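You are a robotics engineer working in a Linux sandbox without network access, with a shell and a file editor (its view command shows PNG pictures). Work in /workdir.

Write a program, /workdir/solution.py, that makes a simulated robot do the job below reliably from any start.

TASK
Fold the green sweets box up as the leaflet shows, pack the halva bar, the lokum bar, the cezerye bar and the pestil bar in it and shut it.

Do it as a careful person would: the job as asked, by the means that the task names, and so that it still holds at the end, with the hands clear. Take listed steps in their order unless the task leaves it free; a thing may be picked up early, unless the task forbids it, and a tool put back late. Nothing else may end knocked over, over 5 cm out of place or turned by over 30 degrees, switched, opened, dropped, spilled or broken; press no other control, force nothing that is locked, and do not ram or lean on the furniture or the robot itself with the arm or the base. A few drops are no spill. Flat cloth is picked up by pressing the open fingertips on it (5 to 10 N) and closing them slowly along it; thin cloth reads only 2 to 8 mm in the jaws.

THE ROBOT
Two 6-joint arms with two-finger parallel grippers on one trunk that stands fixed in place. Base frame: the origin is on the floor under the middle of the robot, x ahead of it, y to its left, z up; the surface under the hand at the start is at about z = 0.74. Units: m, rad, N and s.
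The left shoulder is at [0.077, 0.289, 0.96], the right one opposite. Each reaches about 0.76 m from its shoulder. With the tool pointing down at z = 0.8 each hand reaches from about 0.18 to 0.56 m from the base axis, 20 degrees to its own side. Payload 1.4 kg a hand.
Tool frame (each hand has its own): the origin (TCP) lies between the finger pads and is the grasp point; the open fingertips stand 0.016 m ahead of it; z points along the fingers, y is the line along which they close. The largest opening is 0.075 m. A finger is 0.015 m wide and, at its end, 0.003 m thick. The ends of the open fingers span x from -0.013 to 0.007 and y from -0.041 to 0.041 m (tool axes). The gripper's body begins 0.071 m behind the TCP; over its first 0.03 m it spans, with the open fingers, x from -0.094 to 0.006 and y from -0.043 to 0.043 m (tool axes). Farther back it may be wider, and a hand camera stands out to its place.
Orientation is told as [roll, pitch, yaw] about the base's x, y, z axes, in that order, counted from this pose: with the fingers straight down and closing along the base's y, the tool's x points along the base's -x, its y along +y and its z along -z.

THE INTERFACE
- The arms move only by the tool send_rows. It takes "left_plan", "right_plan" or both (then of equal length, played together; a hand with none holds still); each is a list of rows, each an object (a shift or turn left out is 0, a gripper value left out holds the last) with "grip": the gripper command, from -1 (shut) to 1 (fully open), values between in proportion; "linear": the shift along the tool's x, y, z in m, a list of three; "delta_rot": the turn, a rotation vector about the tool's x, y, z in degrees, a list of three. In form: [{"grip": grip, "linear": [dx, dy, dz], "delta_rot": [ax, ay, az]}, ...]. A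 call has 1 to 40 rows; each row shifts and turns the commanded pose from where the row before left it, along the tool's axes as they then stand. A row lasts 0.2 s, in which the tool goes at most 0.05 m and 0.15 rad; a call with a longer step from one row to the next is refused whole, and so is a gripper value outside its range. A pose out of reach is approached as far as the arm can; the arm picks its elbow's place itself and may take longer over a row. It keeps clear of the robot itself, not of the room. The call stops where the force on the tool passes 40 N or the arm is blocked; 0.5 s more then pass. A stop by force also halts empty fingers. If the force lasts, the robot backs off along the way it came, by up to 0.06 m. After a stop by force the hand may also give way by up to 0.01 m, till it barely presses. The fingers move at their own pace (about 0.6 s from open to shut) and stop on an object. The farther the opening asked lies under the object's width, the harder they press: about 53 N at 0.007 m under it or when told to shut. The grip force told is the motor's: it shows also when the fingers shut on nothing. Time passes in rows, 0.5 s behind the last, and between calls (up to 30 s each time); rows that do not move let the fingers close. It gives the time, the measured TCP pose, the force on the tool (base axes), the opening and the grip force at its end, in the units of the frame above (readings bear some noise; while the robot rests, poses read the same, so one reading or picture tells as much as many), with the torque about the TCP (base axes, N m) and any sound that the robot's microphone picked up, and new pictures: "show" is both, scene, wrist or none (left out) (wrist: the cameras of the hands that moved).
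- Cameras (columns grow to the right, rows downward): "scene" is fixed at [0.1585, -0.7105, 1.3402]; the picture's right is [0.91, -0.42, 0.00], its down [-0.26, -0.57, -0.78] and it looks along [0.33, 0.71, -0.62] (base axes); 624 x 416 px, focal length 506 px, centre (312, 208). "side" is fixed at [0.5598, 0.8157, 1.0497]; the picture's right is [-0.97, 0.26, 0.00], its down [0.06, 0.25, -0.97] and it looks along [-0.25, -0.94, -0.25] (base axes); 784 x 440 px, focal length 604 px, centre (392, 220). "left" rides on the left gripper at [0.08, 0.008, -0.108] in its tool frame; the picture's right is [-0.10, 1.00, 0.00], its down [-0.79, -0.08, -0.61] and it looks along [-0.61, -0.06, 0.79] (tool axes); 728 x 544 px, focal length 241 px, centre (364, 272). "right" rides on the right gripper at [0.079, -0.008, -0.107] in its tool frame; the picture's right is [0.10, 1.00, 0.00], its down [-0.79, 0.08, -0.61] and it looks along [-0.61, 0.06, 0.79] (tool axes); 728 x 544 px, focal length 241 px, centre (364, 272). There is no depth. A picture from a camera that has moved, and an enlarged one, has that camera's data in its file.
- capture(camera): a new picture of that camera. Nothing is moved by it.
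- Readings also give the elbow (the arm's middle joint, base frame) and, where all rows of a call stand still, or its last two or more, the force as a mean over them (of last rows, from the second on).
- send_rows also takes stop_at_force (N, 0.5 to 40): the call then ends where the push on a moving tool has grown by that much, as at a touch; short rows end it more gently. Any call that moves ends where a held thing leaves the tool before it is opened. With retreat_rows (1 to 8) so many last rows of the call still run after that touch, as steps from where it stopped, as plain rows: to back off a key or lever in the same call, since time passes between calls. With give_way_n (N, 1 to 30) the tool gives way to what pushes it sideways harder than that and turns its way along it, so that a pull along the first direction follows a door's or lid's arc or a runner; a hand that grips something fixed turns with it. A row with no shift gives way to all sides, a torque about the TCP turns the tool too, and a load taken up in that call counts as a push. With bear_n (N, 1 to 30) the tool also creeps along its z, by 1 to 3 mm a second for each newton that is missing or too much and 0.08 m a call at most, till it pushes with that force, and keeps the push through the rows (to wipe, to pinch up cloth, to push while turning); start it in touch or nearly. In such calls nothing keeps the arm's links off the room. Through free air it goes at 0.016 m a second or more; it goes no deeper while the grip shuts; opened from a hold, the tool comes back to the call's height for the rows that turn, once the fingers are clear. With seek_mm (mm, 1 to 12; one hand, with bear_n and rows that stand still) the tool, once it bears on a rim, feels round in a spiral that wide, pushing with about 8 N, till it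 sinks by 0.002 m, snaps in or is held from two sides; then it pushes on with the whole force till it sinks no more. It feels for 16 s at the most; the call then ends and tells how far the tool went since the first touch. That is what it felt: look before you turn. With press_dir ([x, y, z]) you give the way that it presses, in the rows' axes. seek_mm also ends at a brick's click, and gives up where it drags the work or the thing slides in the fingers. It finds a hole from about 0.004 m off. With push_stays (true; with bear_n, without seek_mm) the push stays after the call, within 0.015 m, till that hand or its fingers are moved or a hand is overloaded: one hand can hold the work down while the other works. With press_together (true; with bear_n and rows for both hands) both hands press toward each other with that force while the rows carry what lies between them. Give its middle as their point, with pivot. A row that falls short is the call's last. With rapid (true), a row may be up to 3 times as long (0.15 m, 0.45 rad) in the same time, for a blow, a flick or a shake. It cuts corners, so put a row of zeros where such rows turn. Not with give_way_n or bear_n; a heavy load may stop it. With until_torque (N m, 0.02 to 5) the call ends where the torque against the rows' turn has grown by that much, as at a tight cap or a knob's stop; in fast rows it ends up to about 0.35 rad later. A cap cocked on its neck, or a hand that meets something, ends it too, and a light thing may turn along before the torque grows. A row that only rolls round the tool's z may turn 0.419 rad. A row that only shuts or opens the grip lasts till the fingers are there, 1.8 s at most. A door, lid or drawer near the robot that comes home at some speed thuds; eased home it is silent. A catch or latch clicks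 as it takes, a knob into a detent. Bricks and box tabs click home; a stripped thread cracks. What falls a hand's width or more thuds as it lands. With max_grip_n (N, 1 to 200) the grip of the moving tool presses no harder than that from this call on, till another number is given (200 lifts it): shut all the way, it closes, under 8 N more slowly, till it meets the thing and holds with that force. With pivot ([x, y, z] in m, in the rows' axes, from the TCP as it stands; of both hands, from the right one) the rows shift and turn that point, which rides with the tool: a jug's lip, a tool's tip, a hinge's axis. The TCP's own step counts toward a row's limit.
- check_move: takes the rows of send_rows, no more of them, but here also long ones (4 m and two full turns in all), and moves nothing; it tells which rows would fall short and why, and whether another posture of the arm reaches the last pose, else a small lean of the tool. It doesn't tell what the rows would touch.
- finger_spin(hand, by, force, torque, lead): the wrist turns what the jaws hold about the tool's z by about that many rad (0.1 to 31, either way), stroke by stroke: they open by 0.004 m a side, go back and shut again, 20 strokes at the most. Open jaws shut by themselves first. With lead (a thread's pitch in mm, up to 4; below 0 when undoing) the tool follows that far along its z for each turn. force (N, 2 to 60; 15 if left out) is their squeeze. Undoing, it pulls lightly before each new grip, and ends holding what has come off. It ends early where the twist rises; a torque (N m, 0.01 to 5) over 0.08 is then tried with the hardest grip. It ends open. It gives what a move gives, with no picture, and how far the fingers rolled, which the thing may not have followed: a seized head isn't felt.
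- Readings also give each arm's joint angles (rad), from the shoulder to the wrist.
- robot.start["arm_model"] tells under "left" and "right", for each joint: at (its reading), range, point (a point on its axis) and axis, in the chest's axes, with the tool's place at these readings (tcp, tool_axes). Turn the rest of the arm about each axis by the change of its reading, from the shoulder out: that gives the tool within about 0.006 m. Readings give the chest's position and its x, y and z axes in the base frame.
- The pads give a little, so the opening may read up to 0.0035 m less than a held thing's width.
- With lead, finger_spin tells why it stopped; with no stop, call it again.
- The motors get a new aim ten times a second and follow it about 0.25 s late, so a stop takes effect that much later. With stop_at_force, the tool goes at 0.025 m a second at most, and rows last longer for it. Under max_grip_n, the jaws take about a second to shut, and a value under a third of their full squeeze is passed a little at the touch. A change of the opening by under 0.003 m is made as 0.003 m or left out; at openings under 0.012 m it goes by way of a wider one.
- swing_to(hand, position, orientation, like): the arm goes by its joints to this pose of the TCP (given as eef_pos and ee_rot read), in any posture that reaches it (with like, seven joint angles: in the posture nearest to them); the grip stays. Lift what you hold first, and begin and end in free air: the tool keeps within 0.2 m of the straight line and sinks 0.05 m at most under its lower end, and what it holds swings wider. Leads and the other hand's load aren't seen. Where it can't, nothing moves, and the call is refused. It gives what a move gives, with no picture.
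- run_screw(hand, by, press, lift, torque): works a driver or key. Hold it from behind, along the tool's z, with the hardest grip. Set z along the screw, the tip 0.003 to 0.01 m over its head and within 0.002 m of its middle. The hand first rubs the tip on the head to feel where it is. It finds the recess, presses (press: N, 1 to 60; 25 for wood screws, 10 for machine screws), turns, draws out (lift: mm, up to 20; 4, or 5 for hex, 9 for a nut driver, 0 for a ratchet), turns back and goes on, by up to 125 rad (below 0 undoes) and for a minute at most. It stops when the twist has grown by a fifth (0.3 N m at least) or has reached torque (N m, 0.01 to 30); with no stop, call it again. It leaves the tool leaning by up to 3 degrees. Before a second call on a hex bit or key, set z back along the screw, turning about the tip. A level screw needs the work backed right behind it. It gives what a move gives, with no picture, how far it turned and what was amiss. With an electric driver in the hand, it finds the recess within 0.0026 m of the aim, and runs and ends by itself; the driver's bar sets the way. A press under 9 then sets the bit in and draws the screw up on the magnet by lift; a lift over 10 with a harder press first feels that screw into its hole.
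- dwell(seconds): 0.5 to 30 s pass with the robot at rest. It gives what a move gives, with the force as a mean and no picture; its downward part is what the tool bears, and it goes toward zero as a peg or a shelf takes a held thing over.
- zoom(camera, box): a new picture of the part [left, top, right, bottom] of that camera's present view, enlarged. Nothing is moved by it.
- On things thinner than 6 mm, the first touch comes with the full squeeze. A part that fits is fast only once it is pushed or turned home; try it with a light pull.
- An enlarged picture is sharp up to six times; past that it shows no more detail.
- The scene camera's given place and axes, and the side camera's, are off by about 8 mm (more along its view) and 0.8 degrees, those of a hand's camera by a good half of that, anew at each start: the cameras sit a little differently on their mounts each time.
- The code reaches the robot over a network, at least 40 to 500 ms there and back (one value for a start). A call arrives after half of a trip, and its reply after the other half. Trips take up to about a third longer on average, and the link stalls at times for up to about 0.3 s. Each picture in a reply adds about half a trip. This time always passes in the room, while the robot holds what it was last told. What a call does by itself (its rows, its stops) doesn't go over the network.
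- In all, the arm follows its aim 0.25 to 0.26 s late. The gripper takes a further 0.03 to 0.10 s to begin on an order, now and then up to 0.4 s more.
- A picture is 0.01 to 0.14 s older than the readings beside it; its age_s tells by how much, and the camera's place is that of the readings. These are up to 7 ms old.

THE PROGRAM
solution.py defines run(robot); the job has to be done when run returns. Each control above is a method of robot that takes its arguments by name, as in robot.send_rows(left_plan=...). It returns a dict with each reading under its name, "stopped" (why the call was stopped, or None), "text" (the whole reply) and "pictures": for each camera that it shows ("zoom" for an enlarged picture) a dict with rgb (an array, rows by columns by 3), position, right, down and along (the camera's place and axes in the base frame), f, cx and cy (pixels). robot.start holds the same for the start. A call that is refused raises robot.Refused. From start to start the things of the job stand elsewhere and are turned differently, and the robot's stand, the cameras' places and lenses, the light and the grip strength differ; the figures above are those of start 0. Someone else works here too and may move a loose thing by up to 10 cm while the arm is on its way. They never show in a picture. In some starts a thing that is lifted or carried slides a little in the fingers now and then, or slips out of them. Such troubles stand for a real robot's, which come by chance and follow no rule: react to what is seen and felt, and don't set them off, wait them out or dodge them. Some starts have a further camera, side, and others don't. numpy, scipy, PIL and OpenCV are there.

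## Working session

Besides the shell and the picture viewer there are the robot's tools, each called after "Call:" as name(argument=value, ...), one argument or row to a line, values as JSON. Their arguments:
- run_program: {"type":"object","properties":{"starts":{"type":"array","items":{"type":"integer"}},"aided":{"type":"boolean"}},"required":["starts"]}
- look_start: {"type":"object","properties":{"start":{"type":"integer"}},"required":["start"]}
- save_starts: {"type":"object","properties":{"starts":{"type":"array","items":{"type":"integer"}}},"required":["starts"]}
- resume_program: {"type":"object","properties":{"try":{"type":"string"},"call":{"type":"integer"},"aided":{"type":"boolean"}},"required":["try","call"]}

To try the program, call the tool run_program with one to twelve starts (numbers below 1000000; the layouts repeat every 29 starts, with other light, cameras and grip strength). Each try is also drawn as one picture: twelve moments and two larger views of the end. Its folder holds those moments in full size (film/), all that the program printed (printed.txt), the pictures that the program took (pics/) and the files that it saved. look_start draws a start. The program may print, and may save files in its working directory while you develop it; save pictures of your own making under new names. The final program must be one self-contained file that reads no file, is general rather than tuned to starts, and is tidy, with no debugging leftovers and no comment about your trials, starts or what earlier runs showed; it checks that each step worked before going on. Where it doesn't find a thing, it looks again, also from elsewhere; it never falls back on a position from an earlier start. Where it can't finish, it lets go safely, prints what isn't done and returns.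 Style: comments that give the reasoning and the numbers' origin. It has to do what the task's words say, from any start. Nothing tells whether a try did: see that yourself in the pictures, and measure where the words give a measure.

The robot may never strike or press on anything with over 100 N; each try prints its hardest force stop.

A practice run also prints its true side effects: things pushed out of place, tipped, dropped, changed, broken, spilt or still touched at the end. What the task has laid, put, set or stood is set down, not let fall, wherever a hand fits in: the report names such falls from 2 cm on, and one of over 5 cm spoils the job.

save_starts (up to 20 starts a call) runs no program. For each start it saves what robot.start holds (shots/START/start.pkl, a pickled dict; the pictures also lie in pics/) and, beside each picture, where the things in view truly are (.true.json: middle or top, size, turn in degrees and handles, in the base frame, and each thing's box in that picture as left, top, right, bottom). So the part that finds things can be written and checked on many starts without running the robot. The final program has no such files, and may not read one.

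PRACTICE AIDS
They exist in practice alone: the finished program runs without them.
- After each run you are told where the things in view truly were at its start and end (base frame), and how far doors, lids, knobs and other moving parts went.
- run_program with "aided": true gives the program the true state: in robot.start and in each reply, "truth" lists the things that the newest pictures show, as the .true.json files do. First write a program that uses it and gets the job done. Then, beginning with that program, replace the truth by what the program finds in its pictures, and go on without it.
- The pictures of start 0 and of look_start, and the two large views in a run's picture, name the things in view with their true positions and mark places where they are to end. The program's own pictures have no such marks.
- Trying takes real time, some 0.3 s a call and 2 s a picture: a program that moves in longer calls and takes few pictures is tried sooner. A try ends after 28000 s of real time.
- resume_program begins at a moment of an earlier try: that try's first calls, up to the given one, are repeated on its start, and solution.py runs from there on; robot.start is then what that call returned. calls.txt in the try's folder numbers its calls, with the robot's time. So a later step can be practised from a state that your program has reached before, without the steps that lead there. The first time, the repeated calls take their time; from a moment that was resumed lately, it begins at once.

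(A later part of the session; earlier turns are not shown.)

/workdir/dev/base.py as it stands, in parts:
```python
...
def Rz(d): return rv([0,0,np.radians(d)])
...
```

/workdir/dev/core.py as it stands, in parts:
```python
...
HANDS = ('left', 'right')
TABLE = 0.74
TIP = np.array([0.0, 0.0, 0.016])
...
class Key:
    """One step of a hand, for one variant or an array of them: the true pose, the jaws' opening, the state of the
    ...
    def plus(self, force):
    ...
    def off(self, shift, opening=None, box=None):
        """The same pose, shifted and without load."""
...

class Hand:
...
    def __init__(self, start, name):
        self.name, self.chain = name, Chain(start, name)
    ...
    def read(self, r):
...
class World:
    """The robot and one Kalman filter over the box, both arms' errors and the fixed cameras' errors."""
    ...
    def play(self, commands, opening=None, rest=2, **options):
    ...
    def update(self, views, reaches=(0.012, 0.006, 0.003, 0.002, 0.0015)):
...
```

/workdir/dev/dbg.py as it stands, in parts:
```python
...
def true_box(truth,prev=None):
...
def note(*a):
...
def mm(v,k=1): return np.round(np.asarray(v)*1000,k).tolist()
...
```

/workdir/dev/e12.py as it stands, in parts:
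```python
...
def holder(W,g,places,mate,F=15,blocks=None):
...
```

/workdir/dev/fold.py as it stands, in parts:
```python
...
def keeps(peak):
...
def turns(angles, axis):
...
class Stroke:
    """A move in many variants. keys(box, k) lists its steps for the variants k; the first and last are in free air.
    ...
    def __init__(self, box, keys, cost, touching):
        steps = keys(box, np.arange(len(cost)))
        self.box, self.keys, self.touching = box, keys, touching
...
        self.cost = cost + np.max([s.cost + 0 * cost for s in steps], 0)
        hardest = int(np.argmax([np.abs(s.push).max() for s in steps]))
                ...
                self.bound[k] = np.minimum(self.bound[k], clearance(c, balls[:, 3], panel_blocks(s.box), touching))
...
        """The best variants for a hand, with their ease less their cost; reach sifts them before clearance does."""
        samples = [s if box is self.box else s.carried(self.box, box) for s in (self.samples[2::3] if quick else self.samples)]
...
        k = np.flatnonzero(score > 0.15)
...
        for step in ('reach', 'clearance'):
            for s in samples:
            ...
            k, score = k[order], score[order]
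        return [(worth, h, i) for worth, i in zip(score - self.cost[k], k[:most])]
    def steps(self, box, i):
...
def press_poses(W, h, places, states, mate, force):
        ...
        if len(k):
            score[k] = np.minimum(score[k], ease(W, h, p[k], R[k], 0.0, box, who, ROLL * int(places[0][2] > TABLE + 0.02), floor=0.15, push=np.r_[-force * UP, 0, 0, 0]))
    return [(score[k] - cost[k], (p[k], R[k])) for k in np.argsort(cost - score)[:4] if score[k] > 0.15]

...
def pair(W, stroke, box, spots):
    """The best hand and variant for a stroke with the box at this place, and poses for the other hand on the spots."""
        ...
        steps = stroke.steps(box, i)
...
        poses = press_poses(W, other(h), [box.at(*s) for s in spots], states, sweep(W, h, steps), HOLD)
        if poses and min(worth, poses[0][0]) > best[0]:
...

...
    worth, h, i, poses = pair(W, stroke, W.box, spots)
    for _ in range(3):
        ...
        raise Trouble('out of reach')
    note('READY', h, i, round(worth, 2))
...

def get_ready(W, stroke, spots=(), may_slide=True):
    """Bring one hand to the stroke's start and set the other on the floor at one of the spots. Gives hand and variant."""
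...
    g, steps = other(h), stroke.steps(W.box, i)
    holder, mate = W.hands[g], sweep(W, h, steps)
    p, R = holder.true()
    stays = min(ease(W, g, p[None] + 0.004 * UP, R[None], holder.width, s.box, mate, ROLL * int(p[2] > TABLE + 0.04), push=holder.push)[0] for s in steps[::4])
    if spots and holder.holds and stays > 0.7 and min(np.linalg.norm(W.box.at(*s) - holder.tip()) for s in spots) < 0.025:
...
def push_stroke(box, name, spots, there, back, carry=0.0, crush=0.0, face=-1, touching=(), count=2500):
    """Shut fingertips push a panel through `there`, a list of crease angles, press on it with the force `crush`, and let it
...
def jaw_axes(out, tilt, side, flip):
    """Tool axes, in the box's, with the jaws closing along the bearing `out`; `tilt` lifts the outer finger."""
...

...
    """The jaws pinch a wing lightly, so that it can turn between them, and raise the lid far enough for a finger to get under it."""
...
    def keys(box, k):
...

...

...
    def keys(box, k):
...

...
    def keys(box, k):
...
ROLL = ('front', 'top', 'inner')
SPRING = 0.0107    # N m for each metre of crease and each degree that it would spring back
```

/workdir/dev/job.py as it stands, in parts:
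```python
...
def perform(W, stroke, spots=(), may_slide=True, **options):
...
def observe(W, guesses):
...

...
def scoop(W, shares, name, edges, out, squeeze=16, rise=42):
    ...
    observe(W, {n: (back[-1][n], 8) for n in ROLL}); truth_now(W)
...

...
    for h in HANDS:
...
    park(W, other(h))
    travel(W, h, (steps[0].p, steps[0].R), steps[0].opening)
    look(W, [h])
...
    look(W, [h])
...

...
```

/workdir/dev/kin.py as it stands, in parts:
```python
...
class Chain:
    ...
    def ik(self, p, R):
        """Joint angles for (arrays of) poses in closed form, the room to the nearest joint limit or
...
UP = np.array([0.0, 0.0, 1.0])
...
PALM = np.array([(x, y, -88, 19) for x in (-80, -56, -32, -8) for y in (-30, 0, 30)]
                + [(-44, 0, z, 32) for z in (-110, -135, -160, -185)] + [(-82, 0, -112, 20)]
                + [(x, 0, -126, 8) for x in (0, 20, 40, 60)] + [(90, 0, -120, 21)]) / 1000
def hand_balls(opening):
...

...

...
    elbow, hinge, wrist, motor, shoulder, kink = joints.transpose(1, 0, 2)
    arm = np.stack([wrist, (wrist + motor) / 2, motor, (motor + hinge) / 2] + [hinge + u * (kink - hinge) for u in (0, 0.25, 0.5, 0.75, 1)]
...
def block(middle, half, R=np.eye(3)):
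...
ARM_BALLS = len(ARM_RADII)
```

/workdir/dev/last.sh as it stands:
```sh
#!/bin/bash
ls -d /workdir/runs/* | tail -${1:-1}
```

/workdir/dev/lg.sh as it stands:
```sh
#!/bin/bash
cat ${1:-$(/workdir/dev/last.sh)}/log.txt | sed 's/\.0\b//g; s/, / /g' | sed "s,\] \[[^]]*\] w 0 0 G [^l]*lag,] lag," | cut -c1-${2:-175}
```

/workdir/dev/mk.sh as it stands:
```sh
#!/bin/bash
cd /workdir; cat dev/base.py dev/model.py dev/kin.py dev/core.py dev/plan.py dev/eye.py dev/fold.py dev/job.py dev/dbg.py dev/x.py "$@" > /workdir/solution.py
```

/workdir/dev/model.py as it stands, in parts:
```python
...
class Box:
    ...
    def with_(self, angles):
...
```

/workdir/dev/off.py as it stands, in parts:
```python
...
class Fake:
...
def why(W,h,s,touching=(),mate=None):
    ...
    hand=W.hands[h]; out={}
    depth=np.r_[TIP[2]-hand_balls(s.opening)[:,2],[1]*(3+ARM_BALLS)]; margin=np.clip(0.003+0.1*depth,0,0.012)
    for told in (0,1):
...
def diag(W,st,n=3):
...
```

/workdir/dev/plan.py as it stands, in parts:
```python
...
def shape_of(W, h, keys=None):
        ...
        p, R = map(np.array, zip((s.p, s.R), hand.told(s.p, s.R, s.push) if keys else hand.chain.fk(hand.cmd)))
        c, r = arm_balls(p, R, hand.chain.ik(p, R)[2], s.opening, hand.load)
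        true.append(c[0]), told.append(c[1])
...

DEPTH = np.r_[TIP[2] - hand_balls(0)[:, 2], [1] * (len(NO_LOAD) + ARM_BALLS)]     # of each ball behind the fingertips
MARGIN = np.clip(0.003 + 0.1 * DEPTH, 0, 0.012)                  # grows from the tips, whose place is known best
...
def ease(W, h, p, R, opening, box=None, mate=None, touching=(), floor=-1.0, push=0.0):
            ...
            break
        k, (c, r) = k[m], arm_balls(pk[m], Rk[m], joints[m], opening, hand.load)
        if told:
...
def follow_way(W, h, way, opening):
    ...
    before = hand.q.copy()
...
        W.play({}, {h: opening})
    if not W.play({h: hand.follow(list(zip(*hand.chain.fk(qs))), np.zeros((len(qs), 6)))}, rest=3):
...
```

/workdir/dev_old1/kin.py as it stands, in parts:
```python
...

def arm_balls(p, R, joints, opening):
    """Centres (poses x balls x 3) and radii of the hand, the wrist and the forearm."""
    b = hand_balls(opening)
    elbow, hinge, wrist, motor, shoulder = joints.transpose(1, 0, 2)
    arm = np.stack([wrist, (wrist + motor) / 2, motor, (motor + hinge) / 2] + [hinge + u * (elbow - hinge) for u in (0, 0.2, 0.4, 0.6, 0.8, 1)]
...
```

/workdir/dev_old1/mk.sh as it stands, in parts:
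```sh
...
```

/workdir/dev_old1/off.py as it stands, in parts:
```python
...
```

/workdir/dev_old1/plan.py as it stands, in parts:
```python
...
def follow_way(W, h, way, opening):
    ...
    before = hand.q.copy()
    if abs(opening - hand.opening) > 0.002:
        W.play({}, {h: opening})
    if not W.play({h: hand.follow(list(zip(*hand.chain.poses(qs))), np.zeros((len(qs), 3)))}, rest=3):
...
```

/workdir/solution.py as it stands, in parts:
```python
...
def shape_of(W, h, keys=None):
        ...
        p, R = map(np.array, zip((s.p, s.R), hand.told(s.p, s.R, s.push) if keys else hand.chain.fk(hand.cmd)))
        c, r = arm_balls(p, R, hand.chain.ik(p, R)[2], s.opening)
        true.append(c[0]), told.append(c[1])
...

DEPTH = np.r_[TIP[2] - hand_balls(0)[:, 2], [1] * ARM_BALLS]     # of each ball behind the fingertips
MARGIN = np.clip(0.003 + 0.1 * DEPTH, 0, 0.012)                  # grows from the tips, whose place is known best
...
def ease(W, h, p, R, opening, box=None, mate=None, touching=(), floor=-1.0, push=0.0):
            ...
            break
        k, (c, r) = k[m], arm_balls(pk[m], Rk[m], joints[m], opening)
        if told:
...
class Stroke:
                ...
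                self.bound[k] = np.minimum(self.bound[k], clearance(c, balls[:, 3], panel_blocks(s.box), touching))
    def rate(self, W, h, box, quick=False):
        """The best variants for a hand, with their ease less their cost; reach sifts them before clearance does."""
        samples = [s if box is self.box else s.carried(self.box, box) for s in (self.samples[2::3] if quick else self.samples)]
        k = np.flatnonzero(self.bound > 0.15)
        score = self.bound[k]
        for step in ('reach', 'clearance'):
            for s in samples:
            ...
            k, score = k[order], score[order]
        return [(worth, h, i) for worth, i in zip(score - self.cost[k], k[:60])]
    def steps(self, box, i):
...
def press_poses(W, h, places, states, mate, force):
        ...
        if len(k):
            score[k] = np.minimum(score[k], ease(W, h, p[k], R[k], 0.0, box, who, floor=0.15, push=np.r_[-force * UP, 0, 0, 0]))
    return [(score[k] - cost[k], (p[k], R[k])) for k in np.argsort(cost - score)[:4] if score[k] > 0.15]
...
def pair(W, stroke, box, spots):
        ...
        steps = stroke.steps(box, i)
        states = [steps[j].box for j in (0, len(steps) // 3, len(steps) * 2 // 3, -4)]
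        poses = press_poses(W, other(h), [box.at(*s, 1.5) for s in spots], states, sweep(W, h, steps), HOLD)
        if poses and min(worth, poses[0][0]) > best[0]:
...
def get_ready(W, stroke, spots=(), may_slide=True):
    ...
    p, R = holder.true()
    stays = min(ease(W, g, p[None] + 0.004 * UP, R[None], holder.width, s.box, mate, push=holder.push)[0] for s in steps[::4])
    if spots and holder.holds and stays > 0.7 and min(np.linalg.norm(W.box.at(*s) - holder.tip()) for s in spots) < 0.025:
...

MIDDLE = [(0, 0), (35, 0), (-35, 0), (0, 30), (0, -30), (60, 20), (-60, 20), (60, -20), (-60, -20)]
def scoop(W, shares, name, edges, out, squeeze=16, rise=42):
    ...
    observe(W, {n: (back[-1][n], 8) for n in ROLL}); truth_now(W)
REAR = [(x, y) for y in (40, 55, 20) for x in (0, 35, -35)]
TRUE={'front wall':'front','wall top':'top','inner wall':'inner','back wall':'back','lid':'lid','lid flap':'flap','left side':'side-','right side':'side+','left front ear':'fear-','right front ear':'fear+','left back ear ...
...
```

```bash
cd /workdir/dev; python3 - <<'E'
s=open('kin.py').read()
s=s.replace('''def arm_balls(p, R, joints, opening):
    """Centres (poses x balls x 3) and radii of the hand, the wrist and the forearm."""
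    b = hand_balls(opening)
''','''NO_LOAD = np.tile(PALM[12], (3, 1))

def arm_balls(p, R, joints, opening, load=NO_LOAD):
    """Centres (poses x balls x 3) and radii of the hand, what it carries, the wrist and the forearm."""
    b = np.r_[hand_balls(opening), load]
''')
open('kin.py','w').write(s)
s=open('core.py').read()
s=s.replace("class Hand:\n","class Hand:\n    load = NO_LOAD                    # balls round what it carries, in tool axes\n")
open('core.py','w').write(s)
s=open('plan.py').read()
s=s.replace("[1] * ARM_BALLS]     # of each","[1] * (len(NO_LOAD) + ARM_BALLS)]     # of each")
s=s.replace("arm_balls(pk[m], Rk[m], joints[m], opening)","arm_balls(pk[m], Rk[m], joints[m], opening, hand.load)")
s=s.replace("hand.chain.ik(p, R)[2], s.opening)","hand.chain.ik(p, R)[2], s.opening, hand.load)")
s=s.replace("    if abs(opening - hand.opening) > 0.002:\n","    if abs(opening - hand.opening) > 0.002 and hand.load is NO_LOAD:\n")
open('plan.py','w').write(s)
s=open('off.py').read()
s=s.replace("[1]*ARM_BALLS]","[1]*(3+ARM_BALLS)]")
open('off.py','w').write(s)
s=open('fold.py').read()
s=s.replace("ease(W, h, p[k], R[k], 0.0, box, who, floor=0.15, push=","ease(W, h, p[k], R[k], 0.0, box, who, ROLL * int(places[0][2] > TABLE + 0.02), floor=0.15, push=")
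s=s.replace("[box.at(*s, 1.5) for s in spots]","[box.at(*s) for s in spots]")
s=s.replace("states = [steps[j].box for j in (0, len(steps) // 3, len(steps) * 2 // 3, -4)]","states = [steps[j].box for j in np.linspace(0, len(steps) - 4, 6).astype(int)]")
s=s.replace("        self.box, self.keys, self.touching = box, keys, touching\n","        self.box, self.keys, self.touching = box, keys, touching\n        self.limit = dict.fromkeys(HANDS, 2.0)     # the ease that something else allows each hand and variant\n")
s=s.replace("""        k = np.flatnonzero(self.bound > 0.15)
        score = self.bound[k]
""","""        score = np.minimum(self.bound, self.limit[h])
        k = np.flatnonzero(score > 0.15)
        score = score[k]
""")
s=s.replace("""def rate(self, W, h, box, quick=False):""","""def rate(self, W, h, box, quick=False, most=60):""").replace("k[:60])]","k[:most])]")
s=s.replace("ROLL = ('front', 'top', 'inner')\nSPRING","""
def lift_stroke(box, rise=52):
    \"\"\"The jaws pinch a wing lightly, so that it can turn between them, and raise the lid far enough for a finger to get under it.\"\"\"
    s, y, side, flip, follow = grid((1, -1), (200, 180), np.arange(-40, 41, 10), (90, -90), (0, 0.5, 1))
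    def keys(box, k):
        def key(a, opening, lift=0.0):
            b = box.with_({'back': box.ang['back'] + 0.72 * a, 'lid': box.ang['lid'] + 0.28 * a})
            R = box.R @ turns(follow[k] * a, 0) @ jaw_axes(0, 0, side[k], flip[k])
            spots = np.array([b.at(n * 112, m, 0, 'wing' + '-+'[int(n > 0)]) for n, m in zip(s[k], y[k])])
            return Key(spots + lift * UP - R @ TIP, R, max(opening, 0.004), b, ask=opening)
        rest = keeps(0.72 * rise) + 2
        return ([key(0, 0.03, 0.045), key(0, 0.03)] + [key(0, 0)] * 5 + [key(a, 0) for a in (*np.linspace(0, rise, 8)[1:], *np.linspace(rise, rest, 5)[1:])]
                + [key(rest, 0.03), key(rest, 0.03), key(rest, 0.03, 0.045)])
    return Stroke(box, keys, 0.003 * np.abs(side) + 0.05 * (1 - follow), ('wing+', 'wing-'))

BAR = np.array([0.0425, 0.016, 0.0095])
GRASP = np.array([0.0, 0.0, 0.010])     # the tool point that is put 2 mm over a bar's middle
BAR_SIDE, BAR_FLIP, BAR_END = grid(np.arange(-48, 49, 8), (90, -90), (90, -90))
BAR_AXES = jaw_axes(90, 0, BAR_SIDE, BAR_FLIP)
def bar_key(middle, R, k, lift, opening, box, ask=None):
    R = R @ BAR_AXES[k]
    return Key(middle + (0.002 + lift) * UP - R @ GRASP, R, opening, box, ask=ask)

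def pick_stroke(box, name, bar):
    def keys(box, k):
        def key(lift, opening, ask=None):
            return bar_key(bar[0], bar[1], k, lift, opening, box, ask)
        return [key(0.06, 0.06), key(0.025, 0.06), key(0, 0.06), key(0, 0.032, 0.0), key(0.03, 0.032, 0.0), key(0.085, 0.032, 0.0)]
    return Stroke(box, keys, 0.002 * np.abs(BAR_SIDE), (name,))

def place_stroke(box, x, packed):
    def keys(box, k):
        def key(lift, opening, ask=None):
            return bar_key(box.at(x, 5, 11), box.R @ turns(BAR_END[k], 2), k, lift, opening, box, ask)
        return [key(z, 0.032, 0.0) for z in (0.085, 0.05, 0.024, 0.004, 0)] + [key(z, 0.039) for z in (0, 0.022, 0.07)]
    return Stroke(box, keys, 0.002 * np.abs(BAR_SIDE), packed)
ROLL = ('front', 'top', 'inner')
SPRING""")
open('fold.py','w').write(s)
s=open('job.py').read()
s=s.replace("MIDDLE = [(0, 0), (35, 0), (-35, 0), (0, 30), (0, -30), (60, 20), (-60, 20), (60, -20), (-60, -20)]","MIDDLE = [(*xy, 1.5) for xy in ((0, 0), (35, 0), (-35, 0), (0, 30), (0, -30), (60, 20), (-60, 20), (60, -20), (-60, -20))]")
s=s.replace("REAR = [(x, y) for y in (40, 55, 20) for x in (0, 35, -35)]","""REAR = [(x, y, 1.5) for y in (40, 55, 20) for x in (0, 35, -35)]
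LID = [(x, y, 1.5) for y in (150, 170, 130) for x in (0, 30, -30)]
WINGS = [(x, y, 1.5) for y in (185, 165) for x in (0, 30, -30)]
RIM = [(x, -65, 46.4) for x in (0, 30, -30, 60, -60)]

def pack(W, name, x, packed):
    pick, place = pick_stroke(W.box, name, W.things[name]), place_stroke(W.box, x, packed)
    for h in HANDS:
        place.limit[h] = np.zeros(len(place.cost))
        for worth, _, i in pick.rate(W, h, W.box):
            place.limit[h][i] = worth + pick.cost[i]
    _, h, i, _ = choose(W, place, ())
    hand, steps = W.hands[h], pick_stroke(W.box, name, W.things[name]).steps(W.box, i)
    note('PACK', name, h, i, BAR_SIDE[i])
    let_go(W, other(h))
    park(W, other(h))
    travel(W, h, (steps[0].p, steps[0].R), steps[0].opening)
    look(W, [h])
    move(W, h, steps[1:2]); settle(W, h, steps[1])
    move(W, h, steps[2:3]); settle(W, h, steps[2])
    W.play({}, {h: 0.0}, rest=6, max_grip_n=6)
    note('  grip', mm(hand.width), W.last[h + '_grip_force'])
    move(W, h, steps[4:])
    del W.things[name]
    steps = place.steps(W.box, i)
    hand.load = np.c_[GRASP + np.outer((-0.03, 0, 0.03), BAR_AXES[i][0]), [0.021] * 3]
    travel(W, h, (steps[0].p, steps[0].R), 0.032)
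    hand.load = NO_LOAD
    look(W, [h])
    note('  grip', mm(hand.width), W.last[h + '_grip_force'])
    steps = place.steps(W.box, i)
    move(W, h, steps[1:3]); settle(W, h, steps[2])
    move(W, h, steps[3:4]); settle(W, h, steps[3])
    move(W, h, [steps[4].plus(-2 * UP)])
    W.play({}, {h: 0.039}, rest=2)
    move(W, h, steps[6:])
    W.things[name] = block(W.box.at(x, 5, 11), BAR, W.box.R @ Rz(90))

def shut(W):
    a = W.box.ang['back'] + W.box.ang['lid']
    def state(total):
        back = np.interp(total, (a, 60, 100, 140, 160), (W.box.ang['back'], 42, 66, 86, 92))
        return {'back': back, 'lid': total - back}
    there = [state(t) for t in (*np.arange(a, 140, 8), *np.arange(140, 181, 4))]
    perform(W, push_stroke(W.box, 'lid', [(x, 206) for x in (0, 25, -25)], there, [state(t) for t in (178, 174, 168)], 0, 8), RIM)
    observe(W, {n: (90, 6) for n in ('back', 'lid')}); truth_now(W)""")
open('job.py','w').write(s)
s=open('fold.py').read()
s=s.replace('''def get_ready(W, stroke, spots=(), may_slide=True):
    """Bring one hand to the stroke's start and set the other on the floor at one of the spots. Gives hand and variant."""
''','''def choose(W, stroke, spots=(), may_slide=True):
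    """As `pair`, after sliding the box to a better place if that pays."""
''')
s=s.replace('''    note('READY', h, i, round(worth, 2))
''','''    note('READY', h, i, round(worth, 2))
    return worth, h, i, poses

def get_ready(W, stroke, spots=(), may_slide=True):
    """Bring one hand to the stroke's start and set the other on the floor at one of the spots. Gives hand and variant."""
    _, h, i, poses = choose(W, stroke, spots, may_slide)
''')
s=s.replace("holder.width, s.box, mate, push=holder.push)","holder.width, s.box, mate, ROLL * int(p[2] > TABLE + 0.04), push=holder.push)")
open('fold.py','w').write(s)
E
cat > e43.py <<'E'
def run2(robot):
    W=load(robot,'/workdir/runs/069_start20/state_wing-.pkl') if not isinstance(robot,World) else robot
    BRIEF[0]='y'
    perform(W,lift_stroke(W.box),MIDDLE,max_grip_n=6); observe(W,{'back':(14,5),'lid':(2,3)}); truth_now(W); save(W,'lifted')
    packed=()
    for name,x in zip(('lokum','pestil','halva','cezerye'),(63,21,-21,-63)):
        pack(W,name,x,packed); packed+=(name,)
    save(W,'packed')
    if W is not robot:
        TRACE[0]=2
    shut(W); save(W,'shut')
E
cat > /tmp/t.py <<'E'
exec(open('/workdir/dev/off.py').read())
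exec(open('/workdir/dev/e43.py').read())
W=offline(thaw(pickle.load(open('/workdir/runs/069_start20/state_wing-.pkl','rb'))[0]))
t=time.time(); run2(W); print(W.stat,time.time()-t)
E
python3 /tmp/t.py
```

```text
READY left 195 1.0
  now front 89.5 top 90.0 inner 88.9 back 14.0 lid 2.0 flap 100.0 side+ 89.7 fear+ 89.7 bear+ 80.9 wing+ 92.3 side- 89.1 fear- 88.9 bear- 80.5 wing- 89.6
SLIDE -9 [-0.006  0.023 -8.505]
READY right 63 1.21
READY left 25 0.21
PACK lokum left 25 0
  grip 0.0 0
  grip 0.0 0
READY right 29 1.18
PACK pestil right 29 8
  grip 0.0 0
  grip 0.0 0
READY left 31 0.47
PACK halva left 31 8
  grip 0.0 0
  grip 0.0 0Traceback (most recent call last):
  File "/tmp/t.py", line 4, in <module>
    t=time.time(); run2(W); print(W.stat,time.time()-t)
                   ~~~~^^^
  File "<string>", line 7, in run2
  File "<string>", line 1414, in pack
  File "<string>", line 1149, in choose
Trouble: out of reach
```

```bash
cd /workdir/dev; cat > /tmp/t.py <<'E'
exec(open('/workdir/dev/off.py').read())
W=offline(thaw(pickle.load(open('/workdir/runs/069_start20/state_wing-.pkl','rb'))[0]))
print(W.hands['left'].chain.lo.round(2),W.hands['left'].chain.hi.round(2),W.hands['right'].chain.lo.round(2),W.hands['right'].chain.hi.round(2))
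for x in (63,-63):
    st=place_stroke(W.box,x,())
    for h in HANDS: print(x,h,[(round(w,2),int(BAR_SIDE[i]),int(BAR_FLIP[i]),int(BAR_END[i])) for w,_,i in st.rate(W,h,W.box)[:12]])
    diag(W,st,2)
for n in range(29):
    V=World(Fake(n)); T=shot_truth(n); B=true_box(T); V.box=B; out=[]
    seen={t['name']:t for t in T if t['name'].endswith(' bar')}
    for name,t in seen.items():
        V.things[name]=block(t['centre'],BAR,Rz(t['yaw']))
    for name,t in seen.items():
        st=pick_stroke(B,name,V.things[name]); r=sorted(sum((st.rate(V,h,B) for h in HANDS),[]),reverse=True)
        out.append(f"{name[:3]} ({t['centre'][0]:.2f},{t['centre'][1]:.2f},{t['yaw']%180:.0f}) "+(f"{r[0][1][0]}{r[0][0]:.1f} s{BAR_SIDE[r[0][2]]} n{len(r)//2}" if r else 'NONE'))
    print(n,' | '.join(out))
E
python3 /tmp/t.py
```

```text
[-2.58 -1.54  0.03 -1.54  0.03 -2.06] [3.02 2.06 3.05 1.54 3.11 2.06] [-2.58 -1.54  0.03 -1.54  0.03 -2.06] [3.02 2.06 3.05 1.54 3.11 2.06]
63 left []
63 right [(np.float64(0.21), 0, 90, -90), (np.float64(0.21), 0, -90, 90)]
left 15 0.29 cost 0.05 key 4 z [-0.07 -0.4  -0.91] x [ 0.15  0.9  -0.41] side+0:0.29#26 room0:1.87#3
left 36 0.29 cost 0.05 key 4 z [-0.07 -0.4  -0.91] x [ 0.15  0.9  -0.41] side+0:0.29#26 room0:1.87#3
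right 25 0.54 cost 0.0 key 4 z [ 0.  0. -1.] x [-0.17 -0.99  0.  ] side+0:0.54#62 bear+0:1.56#67
right 26 0.54 cost 0.0 key 4 z [ 0.  0. -1.] x [-0.17 -0.99  0.  ] side+0:0.54#62 bear+0:1.56#67
-63 left [(np.float64(0.25), 0, -90, -90), (np.float64(0.25), 0, 90, 90), (np.float64(0.14), -8, -90, -90), (np.float64(0.14), 8, 90, 90)]
-63 right [(np.float64(0.25), 0, 90, -90), (np.float64(0.25), 0, -90, 90), (np.float64(0.14), -8, -90, 90), (np.float64(0.14), 8, 90, -90)]
left 27 0.6 cost 0.0 key 4 z [ 0.  0. -1.] x [0.17 0.99 0.  ] side-0:0.60#65 top0:1.63#67
left 24 0.6 cost 0.0 key 4 z [ 0.  0. -1.] x [0.17 0.99 0.  ] side-0:0.60#64 top0:1.63#27
right 25 0.6 cost 0.0 key 4 z [ 0.  0. -1.] x [-0.17 -0.99  0.  ] side-0:0.60#22 bear-0:1.55#27
right 26 0.6 cost 0.0 key 4 z [ 0.  0. -1.] x [-0.17 -0.99  0.  ] side-0:0.60#22 bear-0:1.55#27
0 hal (0.30,0.33,162) l1.2 s0 n7 | lok (0.52,0.27,67) l1.1 s24 n17 | cez (0.25,-0.31,104) r1.1 s-16 n20 | pes (0.41,-0.28,25) r1.2 s-8 n8
1 hal (0.29,0.40,41) l1.2 s0 n9 | lok (0.60,0.43,137) l1.0 s-40 n3 | cez (0.28,-0.19,174) r1.1 s8 n5 | pes (0.44,-0.28,134) r1.2 s-8 n9
2 hal (0.21,0.25,67) l0.2 s32 n1 | lok (0.52,0.26,33) l1.2 s-16 n7 | cez (0.50,-0.29,84) r1.1 s0 n21 | pes (0.40,-0.45,115) r1.2 s-8 n10
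3 hal (0.23,0.35,7) l1.1 s24 n3 | lok (0.40,0.34,165) l1.2 s0 n9 | cez (0.19,-0.26,146) r0.8 s-32 n2 | pes (0.43,-0.25,156) r1.2 s-8 n9
4 hal (0.33,0.35,1) l1.2 s0 n10 | lok (0.52,0.29,154) l1.2 s16 n6 | cez (0.22,-0.35,78) r0.8 s-32 n4 | pes (0.42,-0.28,19) r1.2 s-8 n9
5 hal (0.31,0.33,157) l1.2 s0 n8 | lok (0.47,0.33,60) l1.2 s-8 n12 | cez (0.21,-0.35,161) r1.0 s-24 n2 | pes (0.44,-0.33,48) r1.2 s8 n12
6 hal (0.33,0.26,101) l1.2 s0 n19 | lok (0.65,0.21,42) l0.5 s-48 n1 | cez (0.47,-0.35,151) r1.2 s8 n8 | pes (0.34,-0.35,39) r1.2 s0 n13
7 hal (0.30,0.23,61) l1.2 s0 n22 | lok (0.63,0.20,62) NONE | cez (0.32,-0.43,167) r1.2 s0 n8 | pes (0.49,-0.41,103) r1.2 s-16 n14
8 hal (0.25,0.46,52) l1.1 s-16 n6 | lok (0.31,0.37,4) l1.2 s0 n7 | cez (0.22,-0.24,27) r1.0 s-24 n2 | pes (0.39,-0.22,64) r1.2 s0 n13
9 hal (0.29,0.23,72) l1.2 s-8 n22 | lok (0.64,0.16,165) l1.1 s-40 n3 | cez (0.30,-0.32,178) r1.2 s8 n6 | pes (0.47,-0.47,10) r1.2 s-16 n7
10 hal (0.29,0.24,74) l1.2 s8 n22 | lok (0.49,0.24,112) l1.2 s-16 n13 | cez (0.25,-0.40,29) r1.1 s-16 n4 | pes (0.36,-0.46,112) r1.2 s0 n10
11 hal (0.41,0.38,176) l1.2 s8 n9 | lok (0.56,0.33,8) l1.2 s24 n5 | cez (0.33,-0.24,63) r1.2 s0 n14 | pes (0.44,-0.33,170) r1.2 s-8 n9
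12 hal (0.57,0.27,172) l1.2 s-24 n5 | lok (0.36,0.36,61) l1.2 s0 n13 | cez (0.58,-0.41,62) r0.6 s-32 n4 | pes (0.29,-0.27,66) r1.2 s0 n17
13 hal (0.34,0.22,172) l1.2 s0 n10 | lok (0.49,0.26,115) l1.2 s-16 n13 | cez (0.33,-0.44,76) r1.2 s0 n19 | pes (0.55,-0.36,13) r1.2 s-24 n6
14 hal (0.38,0.42,9) l1.2 s8 n9 | lok (0.32,0.33,84) l1.2 s0 n18 | cez (0.50,-0.27,87) r1.1 s0 n21 | pes (0.33,-0.30,100) r1.2 s0 n20
15 hal (0.30,0.38,157) l1.2 s0 n8 | lok (0.49,0.34,20) l1.2 s-16 n7 | cez (0.28,-0.31,161) r1.2 s-8 n5 | pes (0.29,-0.20,159) r1.2 s-8 n6
16 hal (0.52,0.42,56) l1.2 s-16 n7 | lok (0.41,0.36,22) l1.2 s8 n9 | cez (0.44,-0.28,84) r1.2 s0 n20 | pes (0.56,-0.30,97) r1.0 s0 n14
17 hal (0.43,0.53,50) l1.2 s16 n7 | lok (0.40,0.41,119) l1.2 s0 n19 | cez (0.32,-0.35,55) r1.2 s0 n17 | pes (0.20,-0.23,33) r0.8 s32 n3
18 hal (0.52,0.46,97) l1.1 s-16 n15 | lok (0.46,0.36,135) l1.2 s-8 n11 | cez (0.44,-0.28,101) r1.2 s0 n20 | pes (0.66,-0.28,36) r1.0 s-40 n2
19 hal (0.34,0.22,56) l1.2 s0 n20 | lok (0.31,0.32,161) l1.2 s0 n6 | cez (0.46,-0.43,146) r1.2 s8 n8 | pes (0.66,-0.39,99) NONE
20 hal (0.27,0.26,179) l1.1 s16 n5 | lok (0.45,0.29,77) l1.2 s-8 n20 | cez (0.25,-0.30,176) r1.1 s16 n3 | pes (0.40,-0.29,6) r1.2 s0 n8
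21 hal (0.36,0.47,97) l1.2 s0 n18 | lok (0.55,0.31,113) l1.1 s-24 n13 | cez (0.27,-0.25,55) r1.2 s-8 n11 | pes (0.49,-0.26,159) r1.2 s-16 n8
22 hal (0.20,0.33,172) l0.8 s-32 n2 | lok (0.39,0.38,65) l1.2 s0 n13 | cez (0.19,-0.14,126) r0.3 s32 n1 | pes (0.37,-0.24,173) r1.2 s0 n10
23 hal (0.37,0.37,5) l1.2 s0 n9 | lok (0.22,0.42,78) l0.9 s24 n5 | cez (0.35,-0.22,30) r1.2 s0 n10 | pes (0.19,-0.21,116) NONE
24 hal (0.48,0.31,178) l1.2 s-8 n8 | lok (0.28,0.18,53) l1.2 s0 n24 | cez (0.38,-0.36,178) r1.2 s0 n10 | pes (0.53,-0.31,59) r1.1 s16 n11
25 hal (0.30,0.36,133) l1.2 s0 n16 | lok (0.39,0.46,166) l1.2 s-8 n9 | cez (0.32,-0.24,21) r1.2 s0 n9 | pes (0.51,-0.26,19) r1.2 s-16 n7
26 hal (0.64,0.42,109) NONE | lok (0.44,0.37,54) l1.2 s-8 n9 | cez (0.33,-0.14,102) r1.2 s0 n23 | pes (0.61,-0.19,35) r1.1 s-32 n4
27 hal (0.38,0.40,172) l1.2 s0 n10 | lok (0.57,0.34,61) l1.1 s32 n7 | cez (0.54,-0.38,175) r1.2 s-24 n6 | pes (0.32,-0.28,86) r1.2 s0 n21
28 hal (0.38,0.40,49) l1.2 s0 n10 | lok (0.67,0.29,0) l1.0 s-40 n2 | cez (0.38,-0.23,107) r1.2 s0 n23 | pes (0.54,-0.20,164) r1.2 s-24 n6
```

```bash
cd /workdir/dev; python3 - <<'E'
s=open('fold.py').read()
s=s.replace("(0.002 + lift) * UP - R @ GRASP","(0.004 + lift) * UP - R @ GRASP").replace("put 2 mm over","put 4 mm over")
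s=s.replace("def place_stroke(box, x, packed):","def place_stroke(box, x):").replace("np.abs(BAR_SIDE), packed)","np.abs(BAR_SIDE), ('side+', 'side-'))")
open('fold.py','w').write(s)
s=open('job.py').read()
a=s.index('def pack(');b=s.index("    hand, steps = W.hands[h], pick_stroke")
s=s[:a]+'''def pack(W, names, slots):
    options = []
    for name in names:
        pick = pick_stroke(W.box, name, W.things[name])
        limit = {h: np.zeros(len(pick.cost)) for h in HANDS}
        for worth, h, i in sum((pick.rate(W, h, W.box) for h in HANDS), []):
            limit[h][i] = worth + pick.cost[i]
        for x in slots:
            place = place_stroke(W.box, x)
            place.limit = limit
            # Far slots are filled while there is still a choice of bars for them.
            options.append((min(pair(W, place, W.box, ())[0], 0.6) + W.box.at(x, 0)[0], name, x, place))
    _, name, x, place = max(options, key=lambda o: o[0])
    _, h, i, _ = choose(W, place, ())
'''+s[b:]
s=s.replace("    W.things[name] = block(W.box.at(x, 5, 11), BAR, W.box.R @ Rz(90))\n","    names.remove(name), slots.remove(x)\n")
s=s.replace("note('PACK', name, h, i, BAR_SIDE[i])","note('PACK', name, x, h, i, BAR_SIDE[i])")
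open('job.py','w').write(s)
E
cat > e43.py <<'E'
def run2(robot):
    W=load(robot,'/workdir/runs/069_start20/state_wing-.pkl') if not isinstance(robot,World) else robot
    BRIEF[0]='y'
    perform(W,lift_stroke(W.box),MIDDLE,max_grip_n=6); observe(W,{'back':(14,5),'lid':(2,3)}); truth_now(W); save(W,'lifted')
    names,slots=['lokum','pestil','halva','cezerye'],[60,20,-20,-60]
    while names: pack(W,names,slots)
    save(W,'packed')
    if W is not robot:
        TRACE[0]=2
    shut(W); save(W,'shut')
E
cat > /tmp/t.py <<'E'
exec(open('/workdir/dev/off.py').read())
exec(open('/workdir/dev/e43.py').read())
W=offline(thaw(pickle.load(open('/workdir/runs/069_start20/state_wing-.pkl','rb'))[0]))
t=time.time(); run2(W); print(W.stat,time.time()-t)
E
python3 /tmp/t.py | grep -v grip
```

```text
READY left 195 1.0
  now front 89.5 top 90.0 inner 88.9 back 14.0 lid 2.0 flap 100.0 side+ 89.7 fear+ 89.7 bear+ 80.9 wing+ 92.3 side- 89.1 fear- 88.9 bear- 80.5 wing- 89.6
READY left 36 0.68
PACK lokum 60 left 36 24
READY right 29 1.18
PACK pestil 20 right 29 8
READY left 31 0.53
PACK halva -60 left 31 8Traceback (most recent call last):
  File "/tmp/t.py", line 4, in <module>
    t=time.time(); run2(W); print(W.stat,time.time()-t)
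                   ~~~~^^^
  File "<string>", line 6, in run2
  File "<string>", line 1421, in pack
  File "<string>", line 1149, in choose
Trouble: out of reach
```

```bash
cd /workdir/dev; cat > /tmp/t.py <<'E'
exec(open('/workdir/dev/off.py').read())
W=offline(thaw(pickle.load(open('/workdir/runs/069_start20/state_wing-.pkl','rb'))[0]))
W.box.ang.update(back=14,lid=2)
pk=pick_stroke(W.box,'cezerye',W.things['cezerye'])
for w,h,i in pk.rate(W,'right',W.box):
    print(round(w,2),BAR_SIDE[i],BAR_FLIP[i],BAR_END[i], [why(W,h,s,('side+','side-')) for s in place_stroke(W.box,-20).steps(W.box,i)[4:5]])
for i in (24,25,26,27,28,30): print(BAR_SIDE[i],BAR_FLIP[i],why(W,'right',pk.steps(W.box,i)[2],('cezerye',)))
E
python3 /tmp/t.py | grep -v grip
```

```text
1.03 16 -90 -90 ['room0:-1.05#5 top0:-0.47#67']
1.03 16 -90 90 ['bear-0:-0.20#27 wing-0:2.01#35']
0.95 24 -90 90 ['bear-0:-1.20#27 room0:1.16#3']
0.95 24 -90 -90 ['inner0:-1.05#27 fear-0:-0.91#67']
0 90 room0:-5.18#5 plate1:-3.21#35
0 90 room0:-5.18#5 plate1:-3.21#35
0 -90 plate1:-1.87#101 plate0:-0.98#101
0 -90 plate1:-1.87#101 plate0:-0.98#101
8 90 room0:-5.24#5 plate1:-2.18#35
8 -90 plate1:-0.15#101 plate0:0.80#101
```

```bash
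cd /workdir/dev; python3 - <<'E'
s=open('fold.py').read()
s=s.replace("BAR_SIDE, BAR_FLIP, BAR_END = grid(np.arange(-48, 49, 8), (90, -90), (90, -90))","BAR_SIDE, BAR_FLIP, BAR_END, BAR_ALONG = grid(np.arange(-48, 49, 6), (90, -90), (90, -90), (0, 0.014, -0.014))\nBAR_COST = 0.002 * np.abs(BAR_SIDE) + 5 * np.abs(BAR_ALONG)")
s=s.replace("""    R = R @ BAR_AXES[k]
    return Key(middle + (0.004 + lift) * UP - R @ GRASP""","""    middle, R = middle + R[..., 0] * BAR_ALONG[k, None], R @ BAR_AXES[k]
    return Key(middle + (0.004 + lift) * UP - R @ GRASP""")
s=s.replace("keys, 0.002 * np.abs(BAR_SIDE),","keys, BAR_COST,")
open('fold.py','w').write(s)
s=open('job.py').read()
s=s.replace("pick.rate(W, h, W.box) for","pick.rate(W, h, W.box, most=400) for")
s=s.replace("np.outer((-0.03, 0, 0.03), BAR_AXES[i][0])","np.outer(np.array([-0.03, 0, 0.03]) - BAR_ALONG[i], BAR_AXES[i][0])")
open('job.py','w').write(s)
E
cat > /tmp/t.py <<'E'
exec(open('/workdir/dev/off.py').read())
exec(open('/workdir/dev/e43.py').read())
W=offline(thaw(pickle.load(open('/workdir/runs/069_start20/state_wing-.pkl','rb'))[0]))
t=time.time(); run2(W); print(W.stat,time.time()-t)
E
python3 /tmp/t.py | grep -v grip
```

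```text
READY left 195 1.0
  now front 89.5 top 90.0 inner 88.9 back 14.0 lid 2.0 flap 100.0 side+ 89.7 fear+ 89.7 bear+ 80.9 wing+ 92.3 side- 89.1 fear- 88.9 bear- 80.5 wing- 89.6
READY left 144 0.68
PACK lokum 60 left 144 24
READY right 123 1.18
PACK pestil 20 right 123 12
READY left 106 0.94
PACK halva -60 left 106 0
READY right 140 0.44
PACK cezerye -20 right 140 18
READY left 2034 -0.13
  now front 89.5 top 90.0 inner 88.9 back 90.0 lid 90.0 flap 100.0 side+ 89.7 fear+ 89.7 bear+ 80.9 wing+ 92.3 side- 89.1 fear- 88.9 bear- 80.5 wing- 89.6
{'calls': 162, 'rows': 730, 'looks': 20, 'arm': np.float64(0.010491781641760262), 'trunk': np.float64(0.010068337185377637)} 18.247241497039795
```

```bash
cd /workdir/dev; ./mk.sh dev/e43.py
```

```text
(no output)
```

Call:
resume_program(
  try="069_start20",
  call=937,
  aided=true,
)

```text
start 20: the program ran to its end; ended at 1403 s after 260 calls; force stops 0; side effects: gb box roll is still touched; gb box lid is still touched; picture: runs/070_start20/film.png
truly, at the start (base frame, m): green sweets box middle [0.354, -0.071, 0.741], turned 0.0 degrees; halva bar middle [0.273, 0.258, 0.749], turned -1.0 degrees; green sweets box inside top [0.354, -0.069, 0.743], turned 0.0 degrees; lokum bar middle [0.446, 0.293, 0.749], turned 77.0 degrees; cezerye bar middle [0.25, -0.302, 0.749], turned -4.0 degrees; pestil bar middle [0.401, -0.289, 0.749], turned -174.0 degrees; green sweets box inner wall middle [0.354, -0.212, 0.741], turned to 0.0 degrees (shut 90.0, open 0.0); green sweets box wall top middle [0.354, -0.186, 0.741], turned to -0.0 degrees (shut 90.0, open 0.0); green sweets box front wall middle [0.354, -0.16, 0.741], turned to -0.0 degrees (shut 90.0, open 0.0); green sweets box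 left front ear middle [0.235, -0.163, 0.741], turned to -0.0 degrees (shut 90.0, open 0.0); green sweets box left lid wing middle [0.245, 0.105, 0.741], turned to 0.0 degrees (shut 90.0, open 0.0); green sweets box left back ear middle [0.235, 0.018, 0.741], turned to 0.0 degrees (shut 90.0, open 0.0); green sweets box lid middle [0.354, 0.102, 0.741], turned to -0.0 degrees (shut 90.0, open 0.0); green sweets box back wall middle [0.354, 0.018, 0.741], turned to -0.0 degrees (shut 90.0, open 0.0); green sweets box right front ear middle [0.473, -0.163, 0.741], turned to -0.0 degrees (shut 90.0, open 0.0); green sweets box left side middle [0.235, -0.071, 0.741], turned to 0.0 degrees (shut 90.0, open 0.0)
truly, at the end (base frame, m): green sweets box middle [0.368, -0.072, 0.741], turned -9.0 degrees; halva bar middle [0.307, -0.063, 0.752], turned -98.0 degrees; green sweets box inside top [0.368, -0.071, 0.743], turned -9.0 degrees; lokum bar middle [0.432, -0.067, 0.752], turned 84.0 degrees; cezerye bar middle [0.35, -0.068, 0.752], turned 80.0 degrees; pestil bar middle [0.393, -0.07, 0.752], turned -102.0 degrees; green sweets box wall top middle [0.358, -0.134, 0.787], turned to 87.9 degrees (shut 90.0, open 0.0); green sweets box front wall middle [0.358, -0.138, 0.764], turned to 90.6 degrees (shut 90.0, open 0.0); green sweets box lid middle [0.372, -0.05, 0.822], turned to 63.4 degrees (shut 90.0, open 0.0); green sweets box inner wall middle [0.359, -0.131, 0.765], turned to 91.2 degrees (shut 90.0, open 0.0); green sweets box lid flap middle [0.363, -0.107, 0.84], turned to 100.6 degrees (shut 90.0, open 0.0); green sweets box left front ear middle [0.291, -0.124, 0.764], turned to 90.0 degrees (shut 90.0, open 0.0); green sweets box back wall middle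 [0.379, -0.003, 0.764], turned to 81.3 degrees (shut 90.0, open 0.0); green sweets box right side middle [0.464, -0.088, 0.764], turned to 89.5 degrees (shut 90.0, open 0.0); green sweets box left lid wing middle [0.279, -0.047, 0.809], turned to 90.1 degrees (shut 90.0, open 0.0); green sweets box left side middle [0.273, -0.057, 0.764], turned to 89.5 degrees (shut 90.0, open 0.0)
truly, parts that move: green sweets box inner wall turns from 90 (shut) to 0 (open) degrees: 0 at the start, 0 to 91.2 on the way, 91.2 at the end; green sweets box wall top turns from 90 (shut) to 0 (open) degrees: -0 at the start, -0 to 89.8 on the way, 87.9 at the end; green sweets box front wall turns from 90 (shut) to 0 (open) degrees: -0 at the start, -0 to 90.6 on the way, 90.6 at the end; green sweets box left front ear turns from 90 (shut) to 0 (open) degrees: -0 at the start, -0 to 90.9 on the way, 90 at the end; green sweets box left lid wing turns from 90 (shut) to 0 (open) degrees: 0 at the start, 0 to 164.8 on the way, 90.1 at the end; green sweets box left back ear turns from 90 (shut) to 0 (open) degrees: 0 at the start, 0 to 84.6 on the way, 80 at the end; green sweets box lid turns from 90 (shut) to 0 (open) degrees: -0 at the start, -0.2 to 93.1 on the way, 63.4 at the end; green sweets box back wall turns from 90 (shut) to 0 (open) degrees: -0 at the start, -0 to 90.6 on the way, 81.3 at the end
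```

```bash
/workdir/dev/lg.sh
```

```text
READY left 195 1
look 943 right (179 209) off [3 -0 2] 0 
look 946 left (151 187) off [3 1 2] 0 
look 966 left right scene side (811 1112) off [4 0 2] 0 inner 89/91 back 12/14
  now front 89.5 top 89.9 inner 91.2 back 14.5 lid 2.7 flap 100 side+ 89.7 fear+ 89.7 bear+ 80.8 wing+ 92.2 side- 89.1 fear- 88.9 bear- 80.5 wing- 89.7
TRUE  972 front 89.3 top 87.9 inner 91.2 back 14.5 flap 100.8 side+ 89 bear+ 80.4 side- 89 bear- 80 wing- 90.2 [366 -74] -9 0
SAVE lifted call 972 t 1132
READY left 144 0.68
PACK lokum 60 left 144 24
look 978 left (31 125) off [3 1 2] 0 lid 3/-0
  grip 32 6
look 994 left (129 215) off [4 2 2] 0 
  grip 32 5.8
READY right 123 1.18
PACK pestil 20 right 123 12
look 1011 right (117 155) off [4 1 2] 0 lid 3/-0
  grip 31.9 6.1
look 1023 right (192 218) off [4 1 2] 0 lid 2/-0
  grip 31.9 5.2
READY left 106 0.94
PACK halva -60 left 106 0
look 1037 left (128 205) off [4 1 2] 0 lid 2/-0
  grip 32 5.8
look 1050 left (100 158) off [4 1 2] 0 lid 2/-0
  grip 31.9 4.7
READY right 115 0.52
PACK cezerye -20 right 115 6
look 1066 right (135 184) off [4 1 2] 0 lid 2/-0
  grip 31.9 5.6
look 1078 right (124 154) off [4 0 2] 0 lid 2/-0
  grip 31.9 5.1
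SAVE packed call 1091 t 1318.1
READY left 1549 -0.05
look 1096 right (120 141) off [4 1 2] 0 lid 2/-0
look 1099 left (134 259) off [3 4 2] 0 lid 2/-0
 s 1 [228 25] w0 lag [2 -0 3] P [0 0 0]  [-2 -4] 0
 s 3 [215 50] w0 lag [0 -1 -1] P [0 -0 0]  [-2 -4] 0
 s 5 [193 78] w0 lag [-1 -2 1] P [0 -1 0] lid 12 [-1 -4] 0
 s 7 [163 105] w0 lag [-1 -1 1] P [-0 -1 -0] lid 9 [-1 -4] 0
 s 9 [130 124] w0 lag [1 1 -1] P [-0 -2 0] lid 10 [-1 -4] 0
 s 11 [99 134] w0 lag [1 -1 -2] P [-0 -1 -0] back 71 lid 10 [-1 -4] 0
 s 13 [65 132] w0 lag [0 0 2] P [-0 -2 -0] back 85 lid 10 [-1 -4] 0
 s 15 [34 130] w0 lag [-3 -1 -3] P [-0 -2 -0] back 91 lid 20 bear+ 90 [-1 -4] 0
 s 17 [6 113] w0 lag [-0 -0 -1] P [-1 -2 -1] back 91 lid 41 bear+ 90 [-1 -4] 0
 s 19 [-5 102] w0 lag [-0 -1 0] P [-1 -2 -1] back 91 lid 52 bear+ 90 [-1 -4] 0
 s 21 [-15 91] w0 lag [1 -0 0] P [-1 -2 -1] back 91 lid 61 bear+ 90 [-1 -4] 0
 s 23 [-24 81] w0 lag [1 1 -1] P [-0 -2 -1] back 91 lid 70 bear+ 90 [-1 -4] 0
 s 25 [-28 68] w0 lag [-0 2 0] P [0 -2 -2] back 91 lid 79 bear+ 90 [-1 -4] 0
 s 27 [-30 55] w0 lag [0 1 0] P [0 -1 -2] back 90 lid 87 bear+ 90 [-1 -4] 0
 s 29 [-30 49] w0 lag [-1 0 0] P [-0 -0 -2] back 90 lid 91 bear+ 90 [-1 -4] 0
 s 31 [-29 44] w0 lag [-1 -1 5] P [0 -0 -6] back 90 lid 93 bear+ 90 [-1 -4] 0
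 s 33 [-29 43] w0 lag [-1 -1 6] P [0 -0 -8] back 90 lid 93 bear+ 90 [-1 -4] 0
 s 35 [-29 43] w0 lag [-1 -1 6] P [0 -0 -8] back 90 lid 93 bear+ 90 [-1 -4] 0
 s 37 [-30 45] w0 lag [-1 1 4] P [0 -0 -2] back 90 lid 93 bear+ 90 [-1 -4] 0
 s 39 [-32 63] w0 lag [-4 2 -5] P [0 0 0] back 87 lid 86 bear+ 89 [-1 -4] 0
 s 41 [-27 77] w0 lag [-2 1 -2] P [0 0 0] back 86 lid 79 bear+ 89 [-1 -4] 0
look 1191 left right scene side (460 987) off [3 -0 2] 0 back 93/81 lid 88/64 bear+ 81/89
  now front 89.4 top 89.6 inner 90.9 back 81.4 lid 63.5 flap 99.9 side+ 89.7 fear+ 89.7 bear+ 88.9 wing+ 92.1 side- 89 fear- 89 bear- 80.5 wing- 89.7
TRUE  1197 front 90.6 top 87.9 inner 91.2 back 81.4 lid 63.5 flap 100.6 side+ 89.5 side- 89.5 fear- 90 wing- 90.1 [368 -72] -9 0
SAVE shut call 1197 t 1402.2
```

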